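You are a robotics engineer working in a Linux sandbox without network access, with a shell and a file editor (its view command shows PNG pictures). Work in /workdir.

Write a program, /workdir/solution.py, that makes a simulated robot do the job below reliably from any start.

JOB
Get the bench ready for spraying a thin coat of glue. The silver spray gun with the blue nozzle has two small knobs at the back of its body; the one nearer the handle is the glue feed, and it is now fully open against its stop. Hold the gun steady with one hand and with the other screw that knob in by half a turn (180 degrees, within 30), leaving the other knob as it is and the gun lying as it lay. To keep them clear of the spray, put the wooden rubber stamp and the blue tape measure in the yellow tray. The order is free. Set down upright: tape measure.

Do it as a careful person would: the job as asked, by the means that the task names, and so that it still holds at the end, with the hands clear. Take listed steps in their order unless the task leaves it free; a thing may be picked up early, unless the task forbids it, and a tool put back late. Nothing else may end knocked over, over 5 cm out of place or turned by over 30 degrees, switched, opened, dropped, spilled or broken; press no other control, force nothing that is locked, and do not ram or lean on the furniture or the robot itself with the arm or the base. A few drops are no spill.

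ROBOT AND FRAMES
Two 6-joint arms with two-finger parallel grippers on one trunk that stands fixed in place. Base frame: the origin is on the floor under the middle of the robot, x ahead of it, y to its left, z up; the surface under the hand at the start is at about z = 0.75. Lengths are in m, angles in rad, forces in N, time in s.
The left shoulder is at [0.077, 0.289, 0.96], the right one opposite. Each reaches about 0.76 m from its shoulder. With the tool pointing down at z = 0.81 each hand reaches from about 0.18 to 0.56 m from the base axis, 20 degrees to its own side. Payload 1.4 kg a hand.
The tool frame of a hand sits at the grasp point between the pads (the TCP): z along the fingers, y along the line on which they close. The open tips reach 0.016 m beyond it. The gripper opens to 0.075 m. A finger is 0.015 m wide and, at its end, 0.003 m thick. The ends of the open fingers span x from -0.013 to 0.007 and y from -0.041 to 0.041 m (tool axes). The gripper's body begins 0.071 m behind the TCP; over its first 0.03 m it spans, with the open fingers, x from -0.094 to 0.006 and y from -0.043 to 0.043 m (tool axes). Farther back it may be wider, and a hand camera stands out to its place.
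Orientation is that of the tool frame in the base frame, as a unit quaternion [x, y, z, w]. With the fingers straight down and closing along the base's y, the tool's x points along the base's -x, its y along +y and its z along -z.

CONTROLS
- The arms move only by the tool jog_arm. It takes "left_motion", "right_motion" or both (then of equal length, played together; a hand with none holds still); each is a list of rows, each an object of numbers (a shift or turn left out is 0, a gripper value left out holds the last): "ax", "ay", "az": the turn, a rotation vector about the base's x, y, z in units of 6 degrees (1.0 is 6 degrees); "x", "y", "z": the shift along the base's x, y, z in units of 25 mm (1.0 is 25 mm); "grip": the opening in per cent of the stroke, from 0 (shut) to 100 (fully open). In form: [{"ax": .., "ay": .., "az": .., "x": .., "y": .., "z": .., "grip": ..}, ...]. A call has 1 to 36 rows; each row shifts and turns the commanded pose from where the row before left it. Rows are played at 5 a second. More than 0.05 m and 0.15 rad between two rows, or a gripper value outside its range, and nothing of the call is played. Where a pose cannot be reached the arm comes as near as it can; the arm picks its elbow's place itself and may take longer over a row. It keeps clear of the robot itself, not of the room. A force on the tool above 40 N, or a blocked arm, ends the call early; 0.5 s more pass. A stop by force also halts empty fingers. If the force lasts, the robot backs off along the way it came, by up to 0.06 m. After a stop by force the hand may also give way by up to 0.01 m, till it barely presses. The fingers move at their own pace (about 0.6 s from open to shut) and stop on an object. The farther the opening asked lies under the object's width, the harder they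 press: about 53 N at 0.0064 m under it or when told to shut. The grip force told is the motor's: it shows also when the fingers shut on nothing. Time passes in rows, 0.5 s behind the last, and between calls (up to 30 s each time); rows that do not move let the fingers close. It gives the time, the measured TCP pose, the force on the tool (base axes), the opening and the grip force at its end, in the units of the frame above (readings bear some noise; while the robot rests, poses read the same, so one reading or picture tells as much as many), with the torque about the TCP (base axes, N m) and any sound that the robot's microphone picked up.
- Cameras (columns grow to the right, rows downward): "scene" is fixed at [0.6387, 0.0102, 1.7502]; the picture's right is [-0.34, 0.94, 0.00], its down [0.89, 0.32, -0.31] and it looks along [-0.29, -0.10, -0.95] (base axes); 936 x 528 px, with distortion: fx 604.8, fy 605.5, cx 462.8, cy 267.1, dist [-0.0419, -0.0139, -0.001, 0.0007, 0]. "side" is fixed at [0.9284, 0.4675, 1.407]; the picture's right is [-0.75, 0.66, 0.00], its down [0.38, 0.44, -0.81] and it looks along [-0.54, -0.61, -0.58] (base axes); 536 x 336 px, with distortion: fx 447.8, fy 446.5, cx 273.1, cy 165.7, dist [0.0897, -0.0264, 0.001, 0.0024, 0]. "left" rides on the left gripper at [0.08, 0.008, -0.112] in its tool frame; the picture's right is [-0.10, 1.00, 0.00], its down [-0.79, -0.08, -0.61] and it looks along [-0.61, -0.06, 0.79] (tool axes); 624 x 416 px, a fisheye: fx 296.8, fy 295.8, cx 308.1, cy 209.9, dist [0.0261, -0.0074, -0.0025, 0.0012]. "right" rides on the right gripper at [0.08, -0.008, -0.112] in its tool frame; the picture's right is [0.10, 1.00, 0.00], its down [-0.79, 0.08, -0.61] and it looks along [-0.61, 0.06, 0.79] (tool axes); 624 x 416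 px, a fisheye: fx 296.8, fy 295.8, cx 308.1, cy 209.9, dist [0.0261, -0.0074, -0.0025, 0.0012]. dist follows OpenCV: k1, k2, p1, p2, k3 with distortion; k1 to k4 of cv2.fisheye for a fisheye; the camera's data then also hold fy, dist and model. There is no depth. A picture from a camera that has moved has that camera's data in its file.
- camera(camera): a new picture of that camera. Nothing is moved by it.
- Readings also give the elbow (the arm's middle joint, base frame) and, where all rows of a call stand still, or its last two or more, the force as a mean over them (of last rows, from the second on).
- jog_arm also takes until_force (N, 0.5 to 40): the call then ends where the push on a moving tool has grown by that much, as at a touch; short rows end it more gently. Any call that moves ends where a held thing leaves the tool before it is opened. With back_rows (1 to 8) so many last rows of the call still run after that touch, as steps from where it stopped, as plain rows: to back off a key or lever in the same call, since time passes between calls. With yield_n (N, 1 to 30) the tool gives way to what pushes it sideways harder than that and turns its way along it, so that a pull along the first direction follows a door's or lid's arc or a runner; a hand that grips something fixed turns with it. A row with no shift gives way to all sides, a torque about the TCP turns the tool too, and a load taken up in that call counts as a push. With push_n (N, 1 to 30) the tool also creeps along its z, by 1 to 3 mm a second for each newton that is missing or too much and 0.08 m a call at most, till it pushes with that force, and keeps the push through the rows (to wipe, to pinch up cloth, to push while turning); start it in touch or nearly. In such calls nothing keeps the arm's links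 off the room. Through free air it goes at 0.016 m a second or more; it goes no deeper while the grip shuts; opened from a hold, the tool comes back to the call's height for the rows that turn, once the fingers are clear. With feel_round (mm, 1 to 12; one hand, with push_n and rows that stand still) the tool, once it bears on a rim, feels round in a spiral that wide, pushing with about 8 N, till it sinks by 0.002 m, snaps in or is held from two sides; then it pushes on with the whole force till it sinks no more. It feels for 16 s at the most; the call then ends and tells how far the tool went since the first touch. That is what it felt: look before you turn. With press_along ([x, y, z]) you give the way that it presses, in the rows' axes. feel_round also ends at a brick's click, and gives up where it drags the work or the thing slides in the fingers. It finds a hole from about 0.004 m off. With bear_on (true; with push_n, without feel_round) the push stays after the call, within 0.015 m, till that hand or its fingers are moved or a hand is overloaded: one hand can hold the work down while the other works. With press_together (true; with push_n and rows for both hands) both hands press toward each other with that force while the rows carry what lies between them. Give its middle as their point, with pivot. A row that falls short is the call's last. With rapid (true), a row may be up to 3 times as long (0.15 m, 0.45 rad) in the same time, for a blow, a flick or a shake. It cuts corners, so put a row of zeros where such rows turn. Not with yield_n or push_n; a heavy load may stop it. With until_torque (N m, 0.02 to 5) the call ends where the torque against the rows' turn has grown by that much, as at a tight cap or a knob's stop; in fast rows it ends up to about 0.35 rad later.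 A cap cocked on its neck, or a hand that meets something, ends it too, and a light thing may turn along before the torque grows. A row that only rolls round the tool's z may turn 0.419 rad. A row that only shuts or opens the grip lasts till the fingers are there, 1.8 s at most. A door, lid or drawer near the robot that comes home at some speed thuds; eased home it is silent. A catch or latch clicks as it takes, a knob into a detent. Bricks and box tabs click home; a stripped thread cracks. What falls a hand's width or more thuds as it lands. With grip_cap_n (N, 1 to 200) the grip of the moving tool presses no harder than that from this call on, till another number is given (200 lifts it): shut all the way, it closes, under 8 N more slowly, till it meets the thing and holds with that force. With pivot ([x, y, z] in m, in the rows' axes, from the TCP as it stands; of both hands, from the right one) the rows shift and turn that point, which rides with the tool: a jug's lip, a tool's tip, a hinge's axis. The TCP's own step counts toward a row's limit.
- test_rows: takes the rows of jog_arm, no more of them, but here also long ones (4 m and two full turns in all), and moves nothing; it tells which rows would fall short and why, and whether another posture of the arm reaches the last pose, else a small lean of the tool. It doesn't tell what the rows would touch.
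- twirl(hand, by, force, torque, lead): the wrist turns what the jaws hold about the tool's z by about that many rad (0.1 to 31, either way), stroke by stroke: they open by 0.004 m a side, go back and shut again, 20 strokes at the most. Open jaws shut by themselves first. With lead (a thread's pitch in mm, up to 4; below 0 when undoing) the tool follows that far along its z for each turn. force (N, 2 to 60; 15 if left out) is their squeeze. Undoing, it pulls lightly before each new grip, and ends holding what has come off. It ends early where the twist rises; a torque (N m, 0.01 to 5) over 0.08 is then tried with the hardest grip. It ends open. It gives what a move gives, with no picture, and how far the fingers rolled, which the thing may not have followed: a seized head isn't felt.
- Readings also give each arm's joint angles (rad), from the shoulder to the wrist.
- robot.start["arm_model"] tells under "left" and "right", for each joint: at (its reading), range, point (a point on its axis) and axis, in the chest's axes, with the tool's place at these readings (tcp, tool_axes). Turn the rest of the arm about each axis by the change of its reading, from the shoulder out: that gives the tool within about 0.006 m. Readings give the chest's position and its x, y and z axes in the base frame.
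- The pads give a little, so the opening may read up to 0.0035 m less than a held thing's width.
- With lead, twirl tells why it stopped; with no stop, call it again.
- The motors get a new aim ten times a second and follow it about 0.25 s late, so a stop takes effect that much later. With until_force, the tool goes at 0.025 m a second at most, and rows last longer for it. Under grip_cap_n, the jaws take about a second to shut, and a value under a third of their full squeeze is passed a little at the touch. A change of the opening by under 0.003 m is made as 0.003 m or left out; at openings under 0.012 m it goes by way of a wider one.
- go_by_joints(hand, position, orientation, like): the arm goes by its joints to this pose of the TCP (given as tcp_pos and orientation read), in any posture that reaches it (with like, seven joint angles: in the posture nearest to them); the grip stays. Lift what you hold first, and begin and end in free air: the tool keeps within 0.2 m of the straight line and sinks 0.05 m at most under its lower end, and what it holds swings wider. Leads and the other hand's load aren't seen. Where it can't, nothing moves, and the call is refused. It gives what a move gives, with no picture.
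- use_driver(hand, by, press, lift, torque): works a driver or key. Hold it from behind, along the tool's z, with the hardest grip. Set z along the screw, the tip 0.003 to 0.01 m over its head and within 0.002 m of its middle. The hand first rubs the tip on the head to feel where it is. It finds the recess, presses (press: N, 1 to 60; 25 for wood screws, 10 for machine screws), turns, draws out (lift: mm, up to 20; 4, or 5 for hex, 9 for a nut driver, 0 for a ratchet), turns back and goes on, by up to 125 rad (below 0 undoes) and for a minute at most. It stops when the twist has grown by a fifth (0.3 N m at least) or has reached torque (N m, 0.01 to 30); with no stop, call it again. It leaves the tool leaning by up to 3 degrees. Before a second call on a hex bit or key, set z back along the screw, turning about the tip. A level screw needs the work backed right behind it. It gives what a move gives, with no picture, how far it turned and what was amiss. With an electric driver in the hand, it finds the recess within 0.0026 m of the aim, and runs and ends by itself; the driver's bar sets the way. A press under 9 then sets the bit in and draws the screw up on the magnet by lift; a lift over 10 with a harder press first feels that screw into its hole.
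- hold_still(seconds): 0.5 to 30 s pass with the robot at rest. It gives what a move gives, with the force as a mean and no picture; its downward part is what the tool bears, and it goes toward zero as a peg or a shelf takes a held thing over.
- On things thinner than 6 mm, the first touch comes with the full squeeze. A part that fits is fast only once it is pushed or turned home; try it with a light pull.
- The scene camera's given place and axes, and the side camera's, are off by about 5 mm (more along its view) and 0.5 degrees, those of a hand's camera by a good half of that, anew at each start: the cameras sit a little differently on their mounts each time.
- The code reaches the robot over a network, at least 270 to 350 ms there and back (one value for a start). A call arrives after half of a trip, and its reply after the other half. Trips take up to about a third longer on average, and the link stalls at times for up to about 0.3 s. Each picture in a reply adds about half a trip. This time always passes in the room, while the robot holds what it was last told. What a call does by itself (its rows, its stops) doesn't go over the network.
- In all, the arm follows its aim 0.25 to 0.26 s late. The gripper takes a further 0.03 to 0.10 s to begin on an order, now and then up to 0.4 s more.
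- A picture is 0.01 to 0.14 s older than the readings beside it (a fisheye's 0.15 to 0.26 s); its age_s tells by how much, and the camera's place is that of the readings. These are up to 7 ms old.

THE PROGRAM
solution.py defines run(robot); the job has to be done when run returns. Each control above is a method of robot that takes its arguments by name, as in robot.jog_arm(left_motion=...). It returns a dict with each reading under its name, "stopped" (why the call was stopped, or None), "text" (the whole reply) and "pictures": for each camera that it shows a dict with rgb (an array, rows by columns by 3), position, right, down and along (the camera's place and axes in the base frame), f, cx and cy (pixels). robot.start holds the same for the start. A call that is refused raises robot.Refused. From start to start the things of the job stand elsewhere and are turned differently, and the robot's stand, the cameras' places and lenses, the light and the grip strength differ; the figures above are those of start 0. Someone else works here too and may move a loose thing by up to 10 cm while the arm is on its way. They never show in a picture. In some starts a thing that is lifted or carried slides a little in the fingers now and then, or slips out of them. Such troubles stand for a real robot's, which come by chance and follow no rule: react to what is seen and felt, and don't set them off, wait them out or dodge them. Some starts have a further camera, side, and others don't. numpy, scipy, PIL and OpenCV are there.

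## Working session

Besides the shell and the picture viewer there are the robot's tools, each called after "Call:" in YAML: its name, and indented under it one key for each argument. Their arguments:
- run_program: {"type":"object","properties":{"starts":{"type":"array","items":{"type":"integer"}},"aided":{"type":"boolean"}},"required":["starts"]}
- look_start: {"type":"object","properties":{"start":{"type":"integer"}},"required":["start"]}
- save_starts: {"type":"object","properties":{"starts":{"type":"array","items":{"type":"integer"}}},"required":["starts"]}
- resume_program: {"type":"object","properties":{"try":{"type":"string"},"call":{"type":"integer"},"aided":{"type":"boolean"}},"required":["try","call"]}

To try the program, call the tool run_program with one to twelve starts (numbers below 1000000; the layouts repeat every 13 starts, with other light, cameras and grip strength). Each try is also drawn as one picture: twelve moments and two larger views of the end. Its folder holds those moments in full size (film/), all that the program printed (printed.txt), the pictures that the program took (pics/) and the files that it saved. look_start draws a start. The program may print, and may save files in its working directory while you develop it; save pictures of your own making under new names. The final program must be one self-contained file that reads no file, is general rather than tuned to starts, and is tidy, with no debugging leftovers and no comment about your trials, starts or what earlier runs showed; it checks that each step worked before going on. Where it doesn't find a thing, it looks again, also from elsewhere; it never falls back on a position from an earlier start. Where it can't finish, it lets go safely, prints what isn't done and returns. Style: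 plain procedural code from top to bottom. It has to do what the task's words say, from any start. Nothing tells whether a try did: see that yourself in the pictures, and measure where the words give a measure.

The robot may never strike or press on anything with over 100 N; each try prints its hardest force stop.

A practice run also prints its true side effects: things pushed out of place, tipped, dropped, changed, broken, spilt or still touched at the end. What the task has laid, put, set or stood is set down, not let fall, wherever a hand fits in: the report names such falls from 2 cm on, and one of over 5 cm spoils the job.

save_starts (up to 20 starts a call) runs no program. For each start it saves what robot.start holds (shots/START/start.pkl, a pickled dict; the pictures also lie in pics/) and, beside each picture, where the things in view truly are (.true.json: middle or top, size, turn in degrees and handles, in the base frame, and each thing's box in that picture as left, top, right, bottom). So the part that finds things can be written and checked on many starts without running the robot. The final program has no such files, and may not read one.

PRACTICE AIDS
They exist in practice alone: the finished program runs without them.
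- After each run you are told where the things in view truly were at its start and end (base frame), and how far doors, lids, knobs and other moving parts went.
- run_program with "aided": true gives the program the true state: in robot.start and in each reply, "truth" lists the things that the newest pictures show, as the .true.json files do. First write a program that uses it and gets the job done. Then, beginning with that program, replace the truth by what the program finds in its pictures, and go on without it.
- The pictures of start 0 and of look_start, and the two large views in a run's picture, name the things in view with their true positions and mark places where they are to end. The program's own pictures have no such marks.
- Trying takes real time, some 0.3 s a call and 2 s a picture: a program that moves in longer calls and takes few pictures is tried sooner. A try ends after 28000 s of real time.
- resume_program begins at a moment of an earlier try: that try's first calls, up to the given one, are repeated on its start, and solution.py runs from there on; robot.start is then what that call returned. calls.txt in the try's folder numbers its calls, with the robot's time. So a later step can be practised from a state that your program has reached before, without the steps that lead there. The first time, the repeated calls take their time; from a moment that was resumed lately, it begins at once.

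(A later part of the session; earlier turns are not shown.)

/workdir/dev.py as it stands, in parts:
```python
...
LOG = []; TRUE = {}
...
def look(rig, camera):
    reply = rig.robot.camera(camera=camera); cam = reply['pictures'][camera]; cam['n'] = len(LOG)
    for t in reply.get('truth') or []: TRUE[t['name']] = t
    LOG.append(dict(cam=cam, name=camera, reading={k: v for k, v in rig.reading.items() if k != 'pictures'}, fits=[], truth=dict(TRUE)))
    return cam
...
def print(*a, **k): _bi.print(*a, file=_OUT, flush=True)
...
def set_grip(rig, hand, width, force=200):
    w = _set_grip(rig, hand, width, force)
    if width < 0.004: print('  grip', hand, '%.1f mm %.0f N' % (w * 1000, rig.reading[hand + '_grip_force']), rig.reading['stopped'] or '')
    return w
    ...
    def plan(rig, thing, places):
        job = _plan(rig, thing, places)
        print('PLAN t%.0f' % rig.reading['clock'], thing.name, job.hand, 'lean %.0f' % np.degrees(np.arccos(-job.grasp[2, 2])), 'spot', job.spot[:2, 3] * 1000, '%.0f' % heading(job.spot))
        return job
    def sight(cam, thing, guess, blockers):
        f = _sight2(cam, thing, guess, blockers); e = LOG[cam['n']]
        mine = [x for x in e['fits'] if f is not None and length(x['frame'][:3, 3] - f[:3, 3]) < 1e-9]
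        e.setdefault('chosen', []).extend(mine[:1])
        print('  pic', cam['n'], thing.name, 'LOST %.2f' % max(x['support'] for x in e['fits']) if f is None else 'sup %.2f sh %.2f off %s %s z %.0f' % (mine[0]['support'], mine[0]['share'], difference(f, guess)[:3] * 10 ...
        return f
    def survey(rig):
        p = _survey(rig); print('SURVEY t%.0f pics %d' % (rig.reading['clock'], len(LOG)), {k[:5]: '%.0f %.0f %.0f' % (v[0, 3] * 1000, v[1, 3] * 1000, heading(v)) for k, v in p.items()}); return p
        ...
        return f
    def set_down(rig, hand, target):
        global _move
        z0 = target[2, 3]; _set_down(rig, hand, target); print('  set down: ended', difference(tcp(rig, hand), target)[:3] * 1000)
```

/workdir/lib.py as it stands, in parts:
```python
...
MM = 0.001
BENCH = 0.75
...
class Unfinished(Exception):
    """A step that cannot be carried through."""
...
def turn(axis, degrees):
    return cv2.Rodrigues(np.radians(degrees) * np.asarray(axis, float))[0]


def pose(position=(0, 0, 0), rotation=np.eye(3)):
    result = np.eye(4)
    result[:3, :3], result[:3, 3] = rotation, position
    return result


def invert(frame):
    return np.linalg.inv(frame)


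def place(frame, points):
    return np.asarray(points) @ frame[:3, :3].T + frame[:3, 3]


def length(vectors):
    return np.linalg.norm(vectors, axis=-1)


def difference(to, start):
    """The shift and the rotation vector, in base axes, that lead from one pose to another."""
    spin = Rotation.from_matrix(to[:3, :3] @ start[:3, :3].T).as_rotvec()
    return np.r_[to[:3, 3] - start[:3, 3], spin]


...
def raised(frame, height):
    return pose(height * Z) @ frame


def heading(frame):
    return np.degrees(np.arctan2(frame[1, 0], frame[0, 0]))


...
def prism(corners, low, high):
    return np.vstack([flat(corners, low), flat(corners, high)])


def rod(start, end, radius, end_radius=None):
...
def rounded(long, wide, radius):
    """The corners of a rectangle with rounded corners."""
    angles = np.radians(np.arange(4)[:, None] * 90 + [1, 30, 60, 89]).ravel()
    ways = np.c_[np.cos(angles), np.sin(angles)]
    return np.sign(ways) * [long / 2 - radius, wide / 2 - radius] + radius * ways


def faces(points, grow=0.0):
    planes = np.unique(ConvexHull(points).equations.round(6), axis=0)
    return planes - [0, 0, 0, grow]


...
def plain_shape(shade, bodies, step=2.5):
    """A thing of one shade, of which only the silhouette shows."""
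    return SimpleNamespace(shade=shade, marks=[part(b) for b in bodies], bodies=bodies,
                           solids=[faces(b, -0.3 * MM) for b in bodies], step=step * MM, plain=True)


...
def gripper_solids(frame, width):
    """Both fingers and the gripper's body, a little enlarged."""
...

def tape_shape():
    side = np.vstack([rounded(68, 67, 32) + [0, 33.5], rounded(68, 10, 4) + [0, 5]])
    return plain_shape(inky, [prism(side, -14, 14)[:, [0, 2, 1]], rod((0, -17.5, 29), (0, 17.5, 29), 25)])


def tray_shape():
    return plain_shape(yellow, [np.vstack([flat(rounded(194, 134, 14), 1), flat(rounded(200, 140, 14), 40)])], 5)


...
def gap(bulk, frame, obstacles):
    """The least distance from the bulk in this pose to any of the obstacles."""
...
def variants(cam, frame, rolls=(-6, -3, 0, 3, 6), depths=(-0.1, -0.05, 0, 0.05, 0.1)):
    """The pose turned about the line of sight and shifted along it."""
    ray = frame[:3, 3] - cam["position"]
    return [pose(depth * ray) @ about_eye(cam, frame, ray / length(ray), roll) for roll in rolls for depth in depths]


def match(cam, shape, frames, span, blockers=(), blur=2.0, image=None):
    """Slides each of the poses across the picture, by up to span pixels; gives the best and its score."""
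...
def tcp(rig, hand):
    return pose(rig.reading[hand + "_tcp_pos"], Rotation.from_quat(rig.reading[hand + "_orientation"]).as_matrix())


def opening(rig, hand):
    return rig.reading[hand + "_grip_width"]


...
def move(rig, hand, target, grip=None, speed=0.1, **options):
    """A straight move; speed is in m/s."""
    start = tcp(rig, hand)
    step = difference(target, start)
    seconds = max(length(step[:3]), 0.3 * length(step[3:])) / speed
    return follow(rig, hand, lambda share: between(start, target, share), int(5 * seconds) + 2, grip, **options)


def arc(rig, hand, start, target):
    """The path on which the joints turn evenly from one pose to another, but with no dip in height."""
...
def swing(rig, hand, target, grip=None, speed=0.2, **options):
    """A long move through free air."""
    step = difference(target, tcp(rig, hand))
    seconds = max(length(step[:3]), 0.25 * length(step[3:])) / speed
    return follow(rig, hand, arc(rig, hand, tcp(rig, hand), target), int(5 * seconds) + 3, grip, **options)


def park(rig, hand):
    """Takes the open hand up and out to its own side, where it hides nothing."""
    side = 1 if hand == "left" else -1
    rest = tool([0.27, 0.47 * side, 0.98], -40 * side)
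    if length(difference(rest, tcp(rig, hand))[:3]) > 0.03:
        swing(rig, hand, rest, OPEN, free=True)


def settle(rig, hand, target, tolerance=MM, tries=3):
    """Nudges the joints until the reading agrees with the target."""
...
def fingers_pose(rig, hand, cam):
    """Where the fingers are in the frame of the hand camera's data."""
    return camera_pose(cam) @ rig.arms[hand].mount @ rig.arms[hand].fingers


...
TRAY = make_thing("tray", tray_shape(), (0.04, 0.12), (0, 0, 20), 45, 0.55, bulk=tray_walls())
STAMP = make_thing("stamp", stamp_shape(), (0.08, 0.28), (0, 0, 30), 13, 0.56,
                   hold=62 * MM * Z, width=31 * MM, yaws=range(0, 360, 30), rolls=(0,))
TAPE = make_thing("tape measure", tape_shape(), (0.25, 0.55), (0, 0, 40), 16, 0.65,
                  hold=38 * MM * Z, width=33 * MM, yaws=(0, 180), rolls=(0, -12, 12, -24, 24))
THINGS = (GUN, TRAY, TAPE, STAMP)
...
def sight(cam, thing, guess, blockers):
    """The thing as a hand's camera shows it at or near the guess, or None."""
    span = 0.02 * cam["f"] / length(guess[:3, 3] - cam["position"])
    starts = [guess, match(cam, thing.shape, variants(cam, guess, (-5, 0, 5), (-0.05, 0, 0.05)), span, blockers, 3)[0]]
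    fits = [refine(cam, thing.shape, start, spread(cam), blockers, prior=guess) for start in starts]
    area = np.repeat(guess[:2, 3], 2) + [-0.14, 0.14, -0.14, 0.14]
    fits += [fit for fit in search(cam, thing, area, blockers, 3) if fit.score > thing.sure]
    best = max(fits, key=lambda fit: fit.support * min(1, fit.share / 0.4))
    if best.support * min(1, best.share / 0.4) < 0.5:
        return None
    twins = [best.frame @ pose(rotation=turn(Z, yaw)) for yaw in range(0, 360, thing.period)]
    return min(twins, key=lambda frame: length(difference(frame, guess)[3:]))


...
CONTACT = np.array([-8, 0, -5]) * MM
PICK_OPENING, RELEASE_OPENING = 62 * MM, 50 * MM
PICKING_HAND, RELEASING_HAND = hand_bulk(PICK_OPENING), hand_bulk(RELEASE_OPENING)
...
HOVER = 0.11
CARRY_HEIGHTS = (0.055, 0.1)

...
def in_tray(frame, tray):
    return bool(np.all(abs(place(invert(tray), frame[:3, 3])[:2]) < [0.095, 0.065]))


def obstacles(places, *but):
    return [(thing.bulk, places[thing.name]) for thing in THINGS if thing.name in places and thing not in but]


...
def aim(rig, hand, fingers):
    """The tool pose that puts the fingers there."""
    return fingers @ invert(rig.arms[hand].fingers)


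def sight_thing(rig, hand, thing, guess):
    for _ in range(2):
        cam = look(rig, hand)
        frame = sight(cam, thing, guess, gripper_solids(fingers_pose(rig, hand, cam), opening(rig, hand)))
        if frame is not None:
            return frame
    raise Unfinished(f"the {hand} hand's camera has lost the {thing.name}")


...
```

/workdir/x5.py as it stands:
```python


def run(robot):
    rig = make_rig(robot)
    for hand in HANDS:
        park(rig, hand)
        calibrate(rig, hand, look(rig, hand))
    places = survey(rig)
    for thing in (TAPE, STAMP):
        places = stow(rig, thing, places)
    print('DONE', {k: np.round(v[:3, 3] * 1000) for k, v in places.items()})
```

View /workdir/v/a.png

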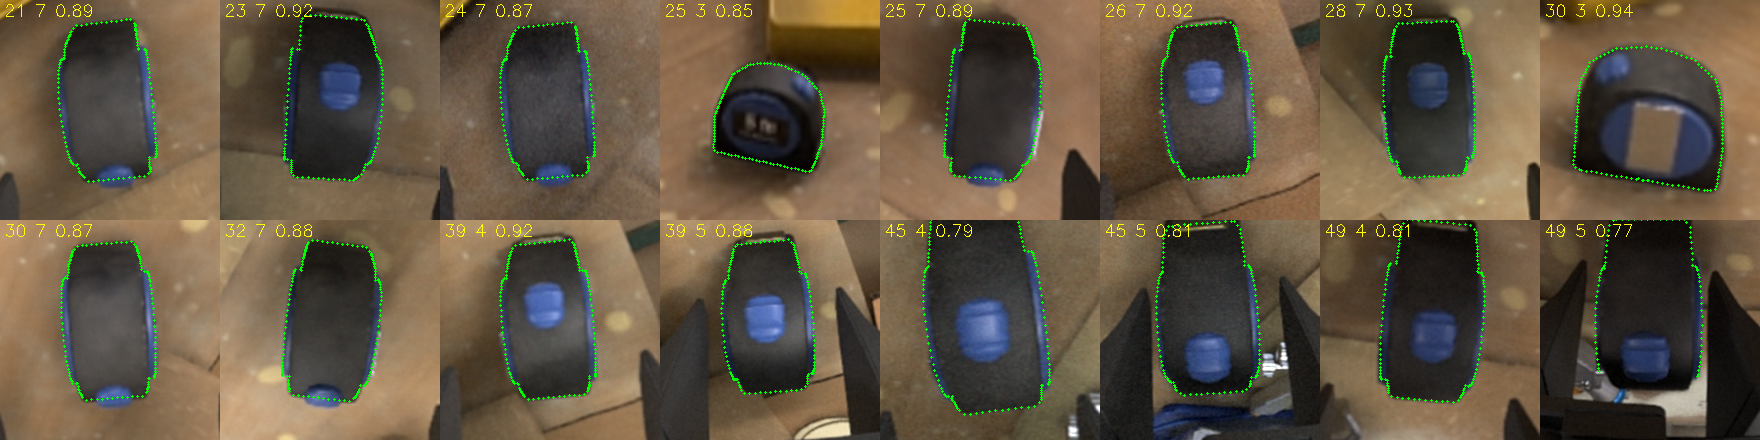

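```bash
cd /workdir && python3 - <<'E'
b=open('src/b_shapes.py').read()
i=b.index('def tape_shape'); j=b.index('def tray_shape')
b=b[:i]+'''def tape_shape():
    side = np.vstack([rounded(70, 64, 32), rounded(70, 7, 3) - [0, 28.5]])
    case = np.vstack([prism(side + [0, 32], -14, 14), prism(0.94 * side + [0, 32], -16, 16)])[:, [0, 2, 1]]
    return plain_shape(inky, [case, rod((0, -19.5, 32), (0, 19.5, 32), 26)])


'''+b[j:]
open('src/b_shapes.py','w').write(b)
s=open('src/e_find.py').read()
s=s.replace("width=31 * MM","width=30 * MM").replace("width=33 * MM","width=32 * MM")
s=s.replace('''    span = 0.02 * cam["f"] / length(guess[:3, 3] - cam["position"])
    starts = [guess, match(cam, thing.shape, variants(cam, guess, (-5, 0, 5), (-0.05, 0, 0.05)), span, blockers, 3)[0]]
''','''    span = 0.012 * cam["f"] / length(guess[:3, 3] - cam["position"])
    nearby = [pose([x, y, 0]) @ guess @ pose(rotation=turn(Z, yaw))
              for x, y, yaw in product((-0.016, 0, 0.016), (-0.016, 0, 0.016), (-6, 0, 6))]
    starts = [guess, match(cam, thing.shape, nearby, span, blockers, 3)[0]]
''')
s=s.replace("fit.share / 0.4","fit.share / 0.3").replace("best.share / 0.4","best.share / 0.3")
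open('src/e_find.py','w').write(s)
s=open('src/f_stow.py').read()
s=s.replace("CARRY_HEIGHTS = (0.055, 0.1)","CARRY_HEIGHTS = (0.068, 0.11)").replace("PICK_OPENING, RELEASE_OPENING = 62 * MM, 50 * MM","PICK_OPENING, RELEASE_OPENING = 64 * MM, 52 * MM")
i=s.index('def sight_thing')
s=s[:i]+'''def sight_thing(rig, hand, thing, guess, load=()):
    """The thing as the hand's camera places it. It has to be where it was thought to be."""
    for _ in range(2):
        cam = look(rig, hand)
        fingers = fingers_pose(rig, hand, cam)
        blockers = gripper_solids(fingers, opening(rig, hand)) + [faces(place(fingers, body), 6 * MM) for body in load]
        frame = sight(cam, thing, guess, blockers)
        if frame is not None:
            step = difference(frame, guess)
            if length(step[:2]) > 0.035 or length(step[3:]) > 0.4:
                raise Unfinished(f"the {thing.name} has been moved")
            return frame
    raise Unfinished(f"the {hand} hand's camera does not see the {thing.name}")


def level(frame):
    return pose(frame[:3, 3], turn(Z, heading(frame)))


def over(rig, hand, target):
    """The target, at the height at which the hand is now."""
    return raised(target, tcp(rig, hand)[2, 3] - target[2, 3])


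def lower(rig, hand, target, grip=None):
    """Lines up over the target and goes straight down to it."""
    settle(rig, hand, over(rig, hand, target), 3 * MM)
    if not move(rig, hand, target, grip, speed=0.06):
        raise Unfinished(f"the {hand} hand was stopped on its way down")


def holds(rig, hand, thing):
    return abs(opening(rig, hand) - thing.width) < 6 * MM and rig.reading[hand + "_grip_force"] > 10


def check_held(rig, hand, thing):
    if not holds(rig, hand, thing):
        raise Unfinished(f"the {thing.name} is not in the fingers")


def pick_up(rig, thing, frame, job):
    """Steers the fingers round the thing by sight and grips it."""
    hand = job.hand
    swing(rig, hand, raised(aim(rig, hand, frame @ job.grasp), HOVER), free=True)
    frame = level(sight_thing(rig, hand, thing, frame))
    move(rig, hand, raised(aim(rig, hand, frame @ job.grasp), 0.058), PICK_OPENING)
    frame = level(sight_thing(rig, hand, thing, frame))
    lower(rig, hand, aim(rig, hand, frame @ job.grasp))
    target = aim(rig, hand, level(sight_thing(rig, hand, thing, frame)) @ job.grasp)
    if length(difference(target, tcp(rig, hand))[:3]) > 0.015:
        raise Unfinished(f"the {thing.name} is not between the fingers")
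    settle(rig, hand, target, 1.5 * MM)
    set_grip(rig, hand, 0, 60)
    check_held(rig, hand, thing)


def carry(rig, thing, places, job, start, target):
    """Takes the held thing to above the target, as low as the things on the way allow."""
    hand, others = job.hand, obstacles(places, thing, TRAY)
    for height in CARRY_HEIGHTS:
        ends = [raised(frame, job.floor + height - frame[2, 3]) for frame in (start, target)]
        way = [arc(rig, hand, *ends)(share) for share in np.linspace(0, 1, 16)]
        if min(min(gap(RELEASING_HAND, frame, others), gap(thing.bulk, frame @ invert(job.hold), others))
               for frame in way) > 18 * MM:
            break
    move(rig, hand, ends[0], speed=0.08)
    check_held(rig, hand, thing)
    swing(rig, hand, ends[1], speed=0.15)
    check_held(rig, hand, thing)


def set_down(rig, hand, target):
    """Lowers the load until the arm feels it stand, then opens the fingers."""
    for depth in (2, 9, 16, 23):
        goal = raised(target, -depth * MM)
        if not move(rig, hand, goal, speed=0.03) or tcp(rig, hand)[2, 3] - goal[2, 3] > 3.5 * MM:
            break
    move(rig, hand, tcp(rig, hand))
    set_grip(rig, hand, RELEASE_OPENING)


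def put_in_tray(rig, thing, places, job):
    hand, tray = job.hand, places[TRAY.name]
    load = [place(invert(job.hold), body) for body in thing.shape.bodies]
    carry(rig, thing, places, job, tcp(rig, hand), aim(rig, hand, tray @ job.spot @ job.hold))
    tray = sight_thing(rig, hand, TRAY, tray, load)
    lower(rig, hand, raised(aim(rig, hand, tray @ job.spot @ job.hold), 0.018))
    tray = sight_thing(rig, hand, TRAY, tray, load)
    target = aim(rig, hand, tray @ job.spot @ job.hold)
    settle(rig, hand, raised(target, 0.014), 3 * MM)
    check_held(rig, hand, thing)
    set_down(rig, hand, target)


def fetch(rig, thing, places):
    """One try at taking the thing to the tray. If that fails with the thing in hand, it is put back."""
    job = plan(rig, thing, places)
    hand = job.hand
    try:
        pick_up(rig, thing, places[thing.name], job)
        home = tcp(rig, hand)
        job.floor = home[2, 3]
        try:
            put_in_tray(rig, thing, places, job)
        finally:
            if holds(rig, hand, thing):
                carry(rig, thing, places, job, tcp(rig, hand), home)
                lower(rig, hand, raised(home, 0.014))
                set_down(rig, hand, home)
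    finally:
        move(rig, hand, raised(tcp(rig, hand), max(0, BENCH + 0.14 - tcp(rig, hand)[2, 3])), speed=0.08)
        park(rig, hand)


def stow(rig, thing, places):
    """Gives where the things are once this one is in the tray."""
    for _ in range(6):
        if thing.name in places and TRAY.name in places:
            if in_tray(places[thing.name], places[TRAY.name]):
                return places
            try:
                fetch(rig, thing, places)
            except Unfinished as trouble:
                print(f"Looking again: {trouble}.")
        places = survey(rig)
    raise Unfinished(f"the {thing.name} is not in the tray")
'''
open('src/f_stow.py','w').write(s)
d=open('dev.py').read()
d=d.replace("    def set_down(","""    _pick_up, _sight_thing = pick_up, sight_thing
    HELD = {}
    def pick_up(rig, thing, frame, job):
        HELD.update(thing=thing, job=job); _pick_up(rig, thing, frame, job)
    def sight_thing(rig, hand, thing, guess, load=()):
        try: return _sight_thing(rig, hand, thing, guess, load)
        finally:
            if load:
                cam = LOG[-1]['cam']; F = fingers_pose(rig, hand, cam); g = F @ invert(HELD['job'].hold)
                f = _sight2(cam, HELD['thing'], g, gripper_solids(F, opening(rig, hand)))
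                if f is not None:
                    e = difference(invert(F) @ f, invert(F) @ g); print('     in hand', e[:3] * 1000, np.degrees(e[3:]))
    def set_down(""")
open('dev.py','w').write(d)
E
cat src/[a-z]_*.py > lib.py; cat src/[a-z]_*.py x5.py dev.py > solution.py; python3 f9.py "(2,)" | cut -c1-200
```

```text
21 2 | sp ok  0.55/0.55 bad 0.20/0.24 d 5 y  0 | tr ok  0.94/0.95 bad 0.10/0.11 d 6 y -1 | ta ok  0.93/0.96 bad 0.62/0.59 d 5 y -1 | st ok  0.78/0.70 bad 0.40/0.40 d 3 y -6 0.4s
23 2 | sp ok  0.64/0.64 bad 0.15/0.15 d 9 y  1 | tr ok  0.90/0.86 bad 0.09/0.10 d16 y  0 | ta ok  0.79/0.72 bad 0.52/0.46 d12 y  3 | st ok  0.78/0.72 bad 0.38/0.40 d12 y -1 0.4s
24 2 | sp ok  0.63/0.63 bad 0.21/0.21 d19 y  0 | tr ok  0.92/0.91 bad 0.10/0.12 d12 y  0 | ta ok  0.82/0.77 bad 0.55/0.51 d15 y -5 | st ok  0.66/0.49 bad 0.44/0.50 d14 y  4 0.3s
25 2 | sp ok  0.61/0.61 bad 0.21/0.21 d 7 y  1 | tr ok  0.94/0.98 bad 0.10/0.11 d 6 y -1 | ta ok  0.79/0.68 bad 0.55/0.57 d 6 y -0 | st ok  0.72/0.65 bad 0.44/0.46 d 8 y -4 0.3s
26 2 | sp ok  0.61/0.61 bad 0.26/0.26 d11 y  0 | tr ok  0.96/0.97 bad 0.09/0.09 d14 y  0 | ta ok  0.90/0.88 bad 0.56/0.55 d11 y -0 | st ok  0.83/0.81 bad 0.42/0.50 d12 y -1 0.4s
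28 2 | sp ok  0.67/0.67 bad 0.28/0.28 d 7 y  0 | tr ok  0.95/0.97 bad 0.10/0.12 d 6 y -0 | ta ok  0.72/0.63 bad 0.57/0.70 d 4 y-12 | st ok  0.76/0.73 bad 0.43/0.44 d 6 y -4 0.3s
30 2 | sp ok  0.61/0.61 bad 0.20/0.20 d 3 y  1 | tr ok  0.95/0.96 bad 0.10/0.12 d 5 y  1 | ta ok  0.81/0.74 bad 0.54/0.54 d 4 y -3 | st ok  0.91/0.97 bad 0.42/0.48 d 4 y -1 0.3s
32 2 | sp ok  0.69/0.69 bad 0.30/0.30 d 5 y  0 | tr ok  0.90/0.88 bad 0.08/0.09 d 4 y  0 | ta ok  0.81/0.81 bad 0.57/0.54 d 2 y  4 | st ok  0.85/0.86 bad 0.41/0.42 d 2 y  0 0.3s
```

Call:
run_program:
  starts: [49,40,41,42,43,44,46,47]

```text
start 49: the program ran to its end; ended at 161 s after 73 calls; force stops 0; side effects: none; picture: runs/016_start49/film.png
truly, at the start (base frame, m): glue spray gun middle [0.618, -0.128, 0.771], turned 21.0 degrees; glue flow knob middle [0.527, -0.111, 0.765], turned to 360.0 degrees (shut 0.0, open 360.0); check stamp middle [0.442, -0.127, 0.789], turned -76.0 degrees; pad tray top [0.336, 0.145, 0.754], turned -99.0 degrees; tape measure middle [0.442, -0.016, 0.783], turned -174.0 degrees; heel pad tray middle [0.336, 0.145, 0.77], turned -99.0 degrees; spray width knob middle [0.527, -0.088, 0.765], turned to 180.0 degrees (shut 0.0, open 180.0); spray gun trigger middle [0.624, -0.126, 0.771], turned to -0.0 degrees (shut 0.0, open 16.0); crumpled film scrap middle [0.718, -0.259, 0.755]; medium foam insole middle [0.696, 0.176, 0.755], turned -179.0 degrees; medium foam insole middle [0.7, 0.179, 0.758], turned -180.0 degrees
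truly, at the end (base frame, m): glue spray gun middle [0.618, -0.128, 0.771], turned 21.0 degrees; glue flow knob middle [0.527, -0.111, 0.765], turned to 360.0 degrees (shut 0.0, open 360.0); check stamp middle [0.348, 0.196, 0.793], turned -23.0 degrees; pad tray top [0.336, 0.145, 0.754], turned -99.0 degrees; tape measure middle [0.331, 0.106, 0.787], turned -99.0 degrees; heel pad tray middle [0.336, 0.145, 0.77], turned -99.0 degrees; blue air hose middle [0.591, -0.649, 0.797]
truly, parts that move: glue flow knob turns from 0 (shut) to 360 (open) degrees: 360 at the start, 360 to 360 on the way, 360 at the end; spray width knob turns from 0 (shut) to 180 (open) degrees: 180 at the start, 180 to 180 on the way, 180 at the end; spray gun trigger turns from 0 (shut) to 16 (open) degrees: -0 at the start, -0 to -0 on the way, -0 at the end

start 40: the program ran to its end; ended at 112 s after 52 calls; force stops 0; side effects: none; picture: runs/016_start40/film.png
truly, at the start (base frame, m): glue spray gun middle [0.618, -0.128, 0.771], turned 21.0 degrees; glue flow knob middle [0.527, -0.111, 0.765], turned to 360.0 degrees (shut 0.0, open 360.0); check stamp middle [0.304, -0.244, 0.789], turned -137.0 degrees; pad tray top [0.33, -0.047, 0.754], turned -101.0 degrees; tape measure middle [0.405, 0.149, 0.783], turned -94.0 degrees; heel pad tray middle [0.33, -0.047, 0.77], turned -101.0 degrees; spray width knob middle [0.527, -0.088, 0.765], turned to 180.0 degrees (shut 0.0, open 180.0); spray gun trigger middle [0.624, -0.126, 0.771], turned to -0.0 degrees (shut 0.0, open 16.0); medium foam insole middle [0.696, 0.176, 0.755], turned -179.0 degrees; crumpled film scrap middle [0.718, -0.259, 0.755]; medium foam insole middle [0.7, 0.179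, 0.758], turned -180.0 degrees
truly, at the end (base frame, m): glue spray gun middle [0.618, -0.128, 0.771], turned 21.0 degrees; glue flow knob middle [0.527, -0.111, 0.765], turned to 360.0 degrees (shut 0.0, open 360.0); check stamp middle [0.324, -0.088, 0.793], turned -84.0 degrees; pad tray top [0.33, -0.047, 0.754], turned -100.0 degrees; tape measure middle [0.338, -0.006, 0.787], turned -11.0 degrees; blue air hose middle [0.591, -0.649, 0.797]
truly, parts that move: glue flow knob turns from 0 (shut) to 360 (open) degrees: 360 at the start, 360 to 360 on the way, 360 at the end; spray width knob turns from 0 (shut) to 180 (open) degrees: 180 at the start, 180 to 180 on the way, 180 at the end; spray gun trigger turns from 0 (shut) to 16 (open) degrees: -0 at the start, -0 to -0 on the way, -0 at the end

start 41: the program ran to its end; ended at 126 s after 56 calls; force stops 0; side effects: none; picture: runs/016_start41/film.png
truly, at the start (base frame, m): glue spray gun middle [0.618, -0.128, 0.771], turned 21.0 degrees; glue flow knob middle [0.527, -0.111, 0.765], turned to 360.0 degrees (shut 0.0, open 360.0); check stamp middle [0.39, -0.107, 0.789], turned -27.0 degrees; pad tray top [0.289, 0.061, 0.754], turned 114.0 degrees; tape measure middle [0.448, 0.083, 0.783], turned -122.0 degrees; heel pad tray middle [0.289, 0.061, 0.77], turned 114.0 degrees; spray width knob middle [0.527, -0.088, 0.765], turned to 180.0 degrees (shut 0.0, open 180.0); spray gun trigger middle [0.624, -0.126, 0.771], turned to -0.0 degrees (shut 0.0, open 16.0); medium foam insole middle [0.696, 0.176, 0.755], turned -179.0 degrees; medium foam insole middle [0.7, 0.179, 0.758], turned -180.0 degrees; crumpled film scrap middle [0.718, -0.259, 0.755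]
truly, at the end (base frame, m): glue spray gun middle [0.618, -0.128, 0.771], turned 21.0 degrees; glue flow knob middle [0.527, -0.111, 0.765], turned to 360.0 degrees (shut 0.0, open 360.0); check stamp middle [0.248, 0.097, 0.793], turned 18.0 degrees; pad tray top [0.289, 0.061, 0.754], turned 114.0 degrees; tape measure middle [0.305, 0.022, 0.787], turned 115.0 degrees; blue air hose middle [0.591, -0.649, 0.797]
truly, parts that move: glue flow knob turns from 0 (shut) to 360 (open) degrees: 360 at the start, 360 to 360 on the way, 360 at the end; spray width knob turns from 0 (shut) to 180 (open) degrees: 180 at the start, 180 to 180 on the way, 180 at the end; spray gun trigger turns from 0 (shut) to 16 (open) degrees: -0 at the start, -0 to -0 on the way, -0 at the end

start 42: the program ran to its end; ended at 152 s after 67 calls; force stops 0; side effects: none; picture: runs/016_start42/film.png
truly, at the start (base frame, m): glue spray gun middle [0.618, -0.128, 0.771], turned 21.0 degrees; glue flow knob middle [0.527, -0.111, 0.765], turned to 360.0 degrees (shut 0.0, open 360.0); check stamp middle [0.27, -0.102, 0.789], turned -1.0 degrees; pad tray top [0.314, 0.139, 0.754], turned -95.0 degrees; tape measure middle [0.457, 0.086, 0.783], turned -99.0 degrees; heel pad tray middle [0.314, 0.139, 0.77], turned -95.0 degrees; spray width knob middle [0.527, -0.088, 0.765], turned to 180.0 degrees (shut 0.0, open 180.0); spray gun trigger middle [0.624, -0.126, 0.771], turned to -0.0 degrees (shut 0.0, open 16.0); medium foam insole middle [0.696, 0.176, 0.755], turned -179.0 degrees; medium foam insole middle [0.7, 0.179, 0.758], turned -180.0 degrees
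truly, at the end (base frame, m): glue spray gun middle [0.618, -0.128, 0.771], turned 21.0 degrees; glue flow knob middle [0.527, -0.111, 0.765], turned to 360.0 degrees (shut 0.0, open 360.0); check stamp middle [0.309, 0.095, 0.793], turned 12.0 degrees; pad tray top [0.314, 0.139, 0.754], turned -95.0 degrees; tape measure middle [0.315, 0.178, 0.787], turned -5.0 degrees; heel pad tray middle [0.314, 0.139, 0.77], turned -95.0 degrees; blue air hose middle [0.591, -0.649, 0.797]
truly, parts that move: glue flow knob turns from 0 (shut) to 360 (open) degrees: 360 at the start, 360 to 360 on the way, 360 at the end; spray width knob turns from 0 (shut) to 180 (open) degrees: 180 at the start, 180 to 180 on the way, 180 at the end; spray gun trigger turns from 0 (shut) to 16 (open) degrees: -0 at the start, -0 to -0 on the way, -0 at the end

start 43: the program ran to its end; ended at 120 s after 54 calls; force stops 0; side effects: none; picture: runs/016_start43/film.png
truly, at the start (base frame, m): glue spray gun middle [0.668, -0.078, 0.771], turned 21.0 degrees; glue flow knob middle [0.577, -0.061, 0.765], turned to 360.0 degrees (shut 0.0, open 360.0); check stamp middle [0.39, -0.214, 0.789], turned 159.0 degrees; pad tray top [0.339, 0.103, 0.754], turned -24.0 degrees; tape measure middle [0.508, 0.202, 0.783], turned -60.0 degrees; heel pad tray middle [0.339, 0.103, 0.77], turned -24.0 degrees; spray width knob middle [0.577, -0.039, 0.765], turned to 180.0 degrees (shut 0.0, open 180.0); spray gun trigger middle [0.674, -0.076, 0.771], turned to -0.0 degrees (shut 0.0, open 16.0)
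truly, at the end (base frame, m): glue spray gun middle [0.668, -0.078, 0.771], turned 21.0 degrees; glue flow knob middle [0.577, -0.061, 0.765], turned to 360.0 degrees (shut 0.0, open 360.0); check stamp middle [0.288, 0.111, 0.793], turned -114.0 degrees; pad tray top [0.339, 0.103, 0.754], turned -24.0 degrees; tape measure middle [0.376, 0.087, 0.787], turned -24.0 degrees; blue air hose middle [0.641, -0.599, 0.797]; heel pad tray middle [0.339, 0.103, 0.77], turned -24.0 degrees
truly, parts that move: glue flow knob turns from 0 (shut) to 360 (open) degrees: 360 at the start, 360 to 360 on the way, 360 at the end; spray width knob turns from 0 (shut) to 180 (open) degrees: 180 at the start, 180 to 180 on the way, 180 at the end; spray gun trigger turns from 0 (shut) to 16 (open) degrees: -0 at the start, -0 to -0 on the way, -0 at the end

start 44: the program ran to its end; ended at 112 s after 51 calls; force stops 0; side effects: none; picture: runs/016_start44/film.png
truly, at the start (base frame, m): glue spray gun middle [0.618, -0.078, 0.771], turned 21.0 degrees; glue flow knob middle [0.527, -0.061, 0.765], turned to 360.0 degrees (shut 0.0, open 360.0); check stamp middle [0.397, -0.08, 0.789], turned 10.0 degrees; pad tray top [0.266, 0.05, 0.754], turned 85.0 degrees; tape measure middle [0.449, 0.045, 0.783], turned -128.0 degrees; heel pad tray middle [0.266, 0.05, 0.77], turned 85.0 degrees; spray width knob middle [0.527, -0.038, 0.765], turned to 180.0 degrees (shut 0.0, open 180.0); spray gun trigger middle [0.624, -0.076, 0.771], turned to -0.0 degrees (shut 0.0, open 16.0); crumpled film scrap middle [0.718, -0.209, 0.755]; medium foam insole middle [0.696, 0.226, 0.755], turned -179.0 degrees; medium foam insole middle [0.7, 0.229, 0.758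], turned -180.0 degrees
truly, at the end (base frame, m): glue spray gun middle [0.618, -0.078, 0.771], turned 21.0 degrees; glue flow knob middle [0.527, -0.061, 0.765], turned to 360.0 degrees (shut 0.0, open 360.0); check stamp middle [0.263, 0.007, 0.793], turned 24.0 degrees; pad tray top [0.266, 0.05, 0.754], turned 85.0 degrees; tape measure middle [0.265, 0.091, 0.787], turned -5.0 degrees; blue air hose middle [0.591, -0.599, 0.797]; blue crate lid middle [0.658, -0.445, 0.757], turned -90.0 degrees
truly, parts that move: glue flow knob turns from 0 (shut) to 360 (open) degrees: 360 at the start, 360 to 360 on the way, 360 at the end; spray width knob turns from 0 (shut) to 180 (open) degrees: 180 at the start, 180 to 180 on the way, 180 at the end; spray gun trigger turns from 0 (shut) to 16 (open) degrees: -0 at the start, -0 to -0 on the way, -0 at the end

start 46: the program ran to its end; ended at 382 s after 169 calls; force stops 0; side effects: none; picture: runs/016_start46/film.png
truly, at the start (base frame, m): glue spray gun middle [0.618, -0.128, 0.771], turned 21.0 degrees; glue flow knob middle [0.527, -0.111, 0.765], turned to 360.0 degrees (shut 0.0, open 360.0); check stamp middle [0.307, -0.232, 0.789], turned -124.0 degrees; pad tray top [0.314, -0.051, 0.754], turned -145.0 degrees; tape measure middle [0.469, 0.133, 0.783], turned 50.0 degrees; heel pad tray middle [0.314, -0.051, 0.77], turned -145.0 degrees; spray width knob middle [0.527, -0.088, 0.765], turned to 180.0 degrees (shut 0.0, open 180.0); spray gun trigger middle [0.624, -0.126, 0.771], turned to -0.0 degrees (shut 0.0, open 16.0)
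truly, at the end (base frame, m): glue spray gun middle [0.618, -0.128, 0.771], turned 21.0 degrees; glue flow knob middle [0.527, -0.111, 0.765], turned to 360.0 degrees (shut 0.0, open 360.0); check stamp middle [0.303, -0.227, 0.789], turned -121.0 degrees; pad tray top [0.314, -0.051, 0.754], turned -145.0 degrees; tape measure middle [0.28, -0.076, 0.787], turned -55.0 degrees; blue air hose middle [0.591, -0.649, 0.797]
truly, parts that move: glue flow knob turns from 0 (shut) to 360 (open) degrees: 360 at the start, 360 to 360 on the way, 360 at the end; spray width knob turns from 0 (shut) to 180 (open) degrees: 180 at the start, 180 to 180 on the way, 180 at the end; spray gun trigger turns from 0 (shut) to 16 (open) degrees: -0 at the start, -0 to -0 on the way, -0 at the end

start 47: the program ran to its end; ended at 109 s after 53 calls; force stops 0; side effects: none; picture: runs/016_start47/film.png
truly, at the start (base frame, m): glue spray gun middle [0.618, -0.128, 0.771], turned 21.0 degrees; glue flow knob middle [0.527, -0.111, 0.765], turned to 360.0 degrees (shut 0.0, open 360.0); check stamp middle [0.306, -0.194, 0.789], turned 151.0 degrees; pad tray top [0.298, -0.006, 0.754], turned -91.0 degrees; tape measure middle [0.431, 0.041, 0.783], turned -22.0 degrees; heel pad tray middle [0.298, -0.006, 0.77], turned -91.0 degrees; spray width knob middle [0.527, -0.088, 0.765], turned to 180.0 degrees (shut 0.0, open 180.0); spray gun trigger middle [0.624, -0.126, 0.771], turned to -0.0 degrees (shut 0.0, open 16.0); medium foam insole middle [0.696, 0.176, 0.755], turned -179.0 degrees; medium foam insole middle [0.7, 0.179, 0.758], turned -180.0 degrees
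truly, at the end (base frame, m): glue spray gun middle [0.618, -0.128, 0.771], turned 21.0 degrees; glue flow knob middle [0.527, -0.111, 0.765], turned to 360.0 degrees (shut 0.0, open 360.0); check stamp middle [0.3, -0.051, 0.793], turned 176.0 degrees; pad tray top [0.298, -0.006, 0.754], turned -91.0 degrees; tape measure middle [0.294, 0.041, 0.787], turned -46.0 degrees; blue air hose middle [0.591, -0.649, 0.797]
truly, parts that move: glue flow knob turns from 0 (shut) to 360 (open) degrees: 360 at the start, 360 to 360 on the way, 360 at the end; spray width knob turns from 0 (shut) to 180 (open) degrees: 180 at the start, 180 to 180 on the way, 180 at the end; spray gun trigger turns from 0 (shut) to 16 (open) degrees: -0 at the start, -0 to -0 on the way, -0 at the end
```

```bash
cd /workdir; for s in 49 42; do echo == $s; cat runs/016_start$s/out.txt | cut -c1-150; done; echo == 46; head -42 runs/016_start46/out.txt | cut -c1-150;  for s in 40 41 43 44 47; do echo == $s; grep -E "in hand|set down|weak|Looking|LOST|t[0-9]+ [lr] " runs/016_start$s/out.txt | cut -c1-150; done
```

```text
== 49
SURVEY t8 pics 3 {'spray': '535 -105 20', 'tray': '340 145 80', 'tape ': '441 -15 8', 'stamp': '440 -124 103'}
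PLAN t8 tape measure right lean 24 spot [-40.0   0.0] 0
  pic 3 tape measure sup 0.94 sh 1.00 off [ 11.3   3.5  -7.0] [ -0.8  -0.5  -4.0] z -3
  pic 4 tape measure sup 0.83 sh 1.00 off [ -4.0  -0.9   2.3] [  0.0   4.8   1.3] z -1
  pic 5 tape measure sup 0.78 sh 0.85 off [  1.2   0.1   2.8] [  0.4   3.0   0.0] z 2
  grip right 31.6 mm 58 N 
   t33 r 6 ask [ -0.0 -99.0 -99.0  99.0   0.0  -0.0] short [ -0.1   5.8  -4.6   1.7   0.9   2.2] mm [  0.4   0.2  -1.4] F [ -0.3   0.3  -2.1] stopped 
Looking again: the tape measure is not in the fingers.
SURVEY t41 pics 7 {'spray': '536 -106 20', 'tray': '340 144 80', 'tape ': '442 -19 2', 'stamp': '440 -125 103'}
PLAN t41 tape measure right lean 24 spot [-40.0   0.0] 0
  pic 7 tape measure sup 0.93 sh 1.00 off [ 10.7   2.7  -6.0] [  0.9  -2.6  -0.6] z -2
  pic 8 tape measure sup 0.81 sh 1.00 off [ -4.5  -1.4   0.9] [  0.2   4.8  -0.1] z -1
  pic 9 tape measure sup 0.82 sh 0.85 off [  1.1   0.2   2.3] [  0.5   3.4   0.4] z 1
  grip right 31.6 mm 58 N 
  pic 10 tray sup 0.78 sh 0.75 off [ -5.5  11.9   2.0] [  1.2   2.4   0.8] z -0
     in hand [ -0.2   0.4   0.5] [ -0.1   3.1   0.3]
  pic 11 tray sup 0.74 sh 0.72 off [  0.0  -0.2   1.7] [  0.1  -1.5  -0.0] z 2
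     in hand [ -1.0   0.3   0.9] [  0.1   1.8   1.2]
  set down: ended [  2.4   1.5   3.5]
SURVEY t102 pics 13 {'spray': '535 -105 19', 'tray': '335 144 80', 'tape ': '330 108 83', 'stamp': '440 -124 103'}
PLAN t102 stamp right lean 36 spot [ 40.0   0.0] 75
  pic 13 stamp sup 0.73 sh 0.79 off [  2.6  -0.2  -0.4] [ -1.2   3.3   0.0] z 1
  pic 14 stamp sup 0.69 sh 1.00 off [  3.1   1.0  -3.9] [ -1.3   5.9  -0.8] z -3
  pic 15 stamp sup 0.73 sh 1.00 off [  0.6   0.6   0.9] [ -0.3   2.4   1.2] z -2
  grip right 28.9 mm 58 N 
  pic 16 tray sup 1.00 sh 0.30 off [  1.1  13.6  -2.0] [  3.0   1.0   0.5] z -0
     in hand [ -0.1  -0.1   1.0] [  1.8   3.5   1.0]
  pic 17 tray sup 0.99 sh 0.52 off [  1.6   0.5   2.2] [  0.2  -1.4  -0.1] z 2
     in hand [  0.3   0.3  -0.7] [ -0.0   3.9  -0.5]
  set down: ended [  1.5   3.9  -0.6]
  weak search 18 tape measure ['0.73', '0.52', '0.40']
SURVEY t161 pics 19 {'spray': '536 -106 20', 'tray': '341 144 81', 'tape ': '330 108 84', 'stamp': '348 199 156'}
DONE {'spray gun': array([536.0, -106.0, 763.0]), 'tray': array([341.0, 144.0, 750.0]), 'tape measure': array([330.0, 108.0, 748.0]), 'stamp': array([
== 42
SURVEY t8 pics 3 {'spray': '546 -99 21', 'tray': '322 148 85', 'tape ': '463 93 80', 'stamp': '277 -95 -2'}
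PLAN t8 tape measure left lean 0 spot [ 40.0   0.0] -90
  pic 3 tape measure sup 0.94 sh 1.00 off [ -4.0 -11.1  -5.3] [ -5.2  -0.9   2.8] z -3
  pic 4 tape measure sup 0.92 sh 1.00 off [ -1.8   3.5   2.2] [ -3.3  -0.6   0.1] z -1
  pic 5 tape measure sup 0.79 sh 0.81 off [  0.5   3.3   2.3] [ -1.4  -0.5  -0.3] z 1
  grip left 31.7 mm 58 N 
   t35 l 6 ask [  0.0 -99.0 -99.0  99.0  -0.0   0.0] short [  0.1   3.0  -7.4   5.2  -1.8   2.9] mm [  0.6  -0.6   0.6] F [ -0.1   0.3   0.3] stopped 
Looking again: the tape measure is not in the fingers.
SURVEY t43 pics 7 {'spray': '546 -99 21', 'tray': '322 148 85', 'tape ': '459 98 82', 'stamp': '278 -95 -2'}
PLAN t43 tape measure left lean 0 spot [ 40.0   0.0] 90
  pic 7 tape measure sup 0.89 sh 1.00 off [-10.3 -16.4  -3.6] [  0.5  -1.5   1.6] z -1
  pic 8 tape measure sup 0.83 sh 1.00 off [ -0.6   2.1  -0.3] [ -0.3  -0.9  -0.1] z -2
  pic 9 tape measure sup 0.94 sh 0.86 off [  0.7   3.2   2.0] [  0.0  -1.2   0.9] z 1
  grip left 31.7 mm 58 N 
  pic 10 tray sup 0.89 sh 0.78 off [ -4.2 -15.3   0.8] [ -1.2  -0.3   1.7] z -1
     in hand [ -0.9  -0.0   2.5] [ -0.0   2.4  -0.5]
  pic 11 tray sup 0.96 sh 0.74 off [ -3.8   1.4  -0.7] [ -2.1  -0.1  -0.2] z -2
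     in hand [ -1.0  -0.2   2.5] [ -0.0   2.2  -0.4]
  set down: ended [ -2.9   0.7   8.3]
SURVEY t98 pics 13 {'spray': '546 -99 21', 'tray': '320 146 85', 'tape ': '319 185 -4', 'stamp': '278 -95 -3'}
PLAN t98 stamp left lean 12 spot [-40.0   0.0] -75
  pic 13 stamp sup 0.78 sh 1.00 off [-18.2 -22.5   3.5] [ -0.9   2.8   3.1] z 2
  pic 14 stamp sup 0.66 sh 1.00 off [  1.1   1.6   1.8] [ -3.2   1.2  -1.8] z 4
  pic 15 stamp sup 0.73 sh 0.96 off [  2.3   3.5   0.7] [ -4.1  -0.0   2.7] z 5
  grip left 29.0 mm 58 N 
  pic 16 tray sup 0.88 sh 0.50 off [-10.6 -19.0   3.5] [ -1.7  -0.1   3.2] z -3
     in hand [ -3.4  -3.5   2.4] [  2.5  -1.8  -1.7]
  pic 17 tray sup 0.98 sh 0.52 off [ -0.0   1.7   0.3] [ -1.9   1.1  -1.2] z -3
     in hand [ -3.7  -3.2   1.8] [  2.2  -3.2  -1.9]
  set down: ended [ -2.0   0.6   1.7]
SURVEY t151 pics 19 {'spray': '546 -99 21', 'tray': '321 147 85', 'tape ': '319 185 -4', 'stamp': '315 101 11'}
DONE {'spray gun': array([546.0, -99.0, 761.0]), 'tray': array([321.0, 147.0, 744.0]), 'tape measure': array([319.0, 185.0, 753.0]), 'stamp': array([3
== 46
SURVEY t9 pics 3 {'spray': '555 -107 21', 'tray': '327 -56 34', 'tape ': '484 131 50', 'stamp': '322 -233 54'}
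PLAN t9 tape measure left lean 12 spot [-40.0   0.0] -90
  pic 3 tape measure sup 0.91 sh 1.00 off [-20.3   2.7  -4.3] [ -2.2   2.9  -1.5] z -1
  pic 4 tape measure sup 0.82 sh 1.00 off [  3.4  -0.9  -1.2] [ -3.1   4.0  -0.2] z -2
  pic 5 tape measure sup 0.86 sh 0.86 off [  3.1   3.4   1.2] [ -0.2   1.1  -0.0] z -1
  grip left 31.8 mm 51 N 
  pic 6 tray sup 0.82 sh 0.83 off [-13.5  -3.1  -2.7] [ -1.1   1.2  -2.6] z -2
     in hand [ -1.2  -0.2   0.9] [ -0.6   0.6   0.7]
  pic 7 tray sup 0.74 sh 0.76 off [  1.7   0.3   0.4] [  0.1   0.0   0.1] z -2
     in hand [ -1.5  -0.7   0.7] [  0.0  -0.3   1.1]
  set down: ended [ -1.1  -1.2   4.7]
SURVEY t71 pics 9 {'spray': '555 -107 21', 'tray': '329 -55 34', 'tape ': '293 -77 124', 'stamp': '321 -233 55'}
PLAN t71 stamp right lean 0 spot [ 30.0   0.0] 60
  pic 9 stamp sup 0.93 sh 1.00 off [ -7.6  16.2   1.9] [  1.6  -1.4  -3.1] z 2
  pic 10 stamp sup 0.80 sh 1.00 off [ -1.6  -2.1  -2.5] [  1.9  -1.9   0.3] z -1
  pic 11 stamp sup 0.69 sh 0.95 off [  1.1  -4.9  -3.4] [  2.1  -1.9   0.3] z -4
  grip right 28.7 mm 51 N 
  pic 12 tray sup 0.97 sh 0.47 off [-17.5  31.0   4.0] [  2.3  -3.6  -3.6] z 2
     in hand [ -1.9   2.5   2.2] [ -3.7  -1.3  -0.6]
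  set down: ended [  1.2   0.8  -0.9]
Looking again: the tray has been moved.
SURVEY t122 pics 14 {'spray': '555 -107 21', 'tray': '329 -55 35', 'tape ': '293 -77 125', 'stamp': '321 -231 56'}
PLAN t122 stamp right lean 0 spot [ 30.0   0.0] 60
  pic 14 stamp sup 0.90 sh 1.00 off [ -7.2  16.5  -0.0] [  2.1  -0.9  -3.1] z -0
  pic 15 stamp sup 0.81 sh 1.00 off [ -2.4  -2.9   1.1] [  1.6  -2.3  -0.3] z 1
  pic 16 stamp sup 0.70 sh 0.96 off [  0.9  -4.9  -3.2] [  1.3  -1.7  -0.1] z -2
  grip right 28.7 mm 51 N 
  pic 17 tray sup 0.95 sh 0.47 off [-17.8  30.4   3.9] [  2.2  -3.5  -3.6] z 1
     in hand [ -1.1   2.5   3.1] [ -2.6  -1.2  -0.2]
  set down: ended [  0.8   0.7   0.0]
Looking again: the tray has been moved.
SURVEY t172 pics 19 {'spray': '555 -107 21', 'tray': '328 -55 35', 'tape ': '293 -77 124', 'stamp': '321 -229 56'}
PLAN t172 stamp right lean 0 spot [ 30.0   0.0] 60
  pic 19 stamp sup 0.93 sh 1.00 off [ -6.6  16.3  -0.7] [  2.2  -0.9  -3.0] z -1
  pic 20 stamp sup 0.81 sh 1.00 off [ -2.6  -1.6  -0.5] [  2.0  -1.6   0.5] z -1
  pic 21 stamp sup 0.67 sh 0.95 off [  0.7  -4.9  -1.7] [  1.6  -2.1  -0.1] z -3
  grip right 28.7 mm 51 N 
  pic 22 tray sup 0.95 sh 0.46 off [-16.6  31.6   4.2] [  2.3  -3.5  -3.7] z 2
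     in hand [ -1.6   2.5  -0.1] [ -2.9  -2.7  -0.5]
  set down: ended [ -0.2  -0.7   0.1]
Looking again: the tray has been moved.
SURVEY t222 pics 24 {'spray': '555 -107 21', 'tray': '327 -56 35', 'tape ': '293 -77 125', 'stamp': '320 -228 56'}
== 40
     in hand [ -4.1   0.5   1.5] [ -1.4  -1.9   0.6]
     in hand [ -4.1   0.3   1.5] [ -1.1  -1.9   0.6]
  set down: ended [ -0.7   2.2   2.0]
     in hand [  0.1  -1.0  -1.2] [ -0.8  -0.9  -3.2]
     in hand [ -0.2  -1.9   1.4] [  2.4   0.3  -2.4]
  set down: ended [  0.5   0.1   5.5]
== 41
     in hand [ -1.5  -2.1   0.1] [  1.2  -1.1   0.8]
     in hand [ -1.3  -2.1  -0.3] [  1.1  -1.2   1.0]
  set down: ended [ -2.1   0.8   4.6]
     in hand [ -0.3   6.7  -1.4] [ -6.2  -3.5   2.9]
     in hand [ -2.0   7.6   3.6] [ -6.2  -3.5   3.1]
  set down: ended [ -1.0   0.8   0.7]
== 43
  weak search 2 stamp ['0.63', '0.42', '0.33']
     in hand [ -2.2  -1.4   0.8] [  0.7  -0.5   0.8]
     in hand [ -1.6   0.5  -0.0] [ -1.3   0.1  -1.4]
  set down: ended [ -0.5   1.2   3.6]
  weak search 8 stamp ['0.60', '0.41', '0.34']
     in hand [  0.3   0.4  -0.6] [ -0.6  -1.9   0.5]
     in hand [  0.2   1.1  -2.8] [ -1.5  -3.9  -0.0]
  set down: ended [ -0.6   0.3   4.6]
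== 44
     in hand [  1.8   1.0  -2.5] [ -1.1  -2.0  -1.4]
     in hand [  1.9   0.0  -1.1] [ -1.3   0.4   0.2]
  set down: ended [ -1.2   0.9   3.3]
     in hand [ -2.4   0.1   7.0] [  0.4  -2.2  -1.0]
     in hand [ -2.0   0.2   8.1] [  0.5  -0.7  -1.3]
  set down: ended [  0.1  -0.1   4.4]
== 47
     in hand [ -0.6   0.0   1.6] [ -0.2  -0.9   0.2]
     in hand [ -0.6   0.1   0.7] [ -0.2  -1.6   0.3]
  set down: ended [ -3.0   3.6   0.2]
     in hand [ -0.4  -1.7  -2.0] [ -0.1  -2.2   1.2]
     in hand [ -0.1  -2.0  -0.4] [  1.2   0.7   1.0]
  set down: ended [ -0.8  -1.7   3.4]
```

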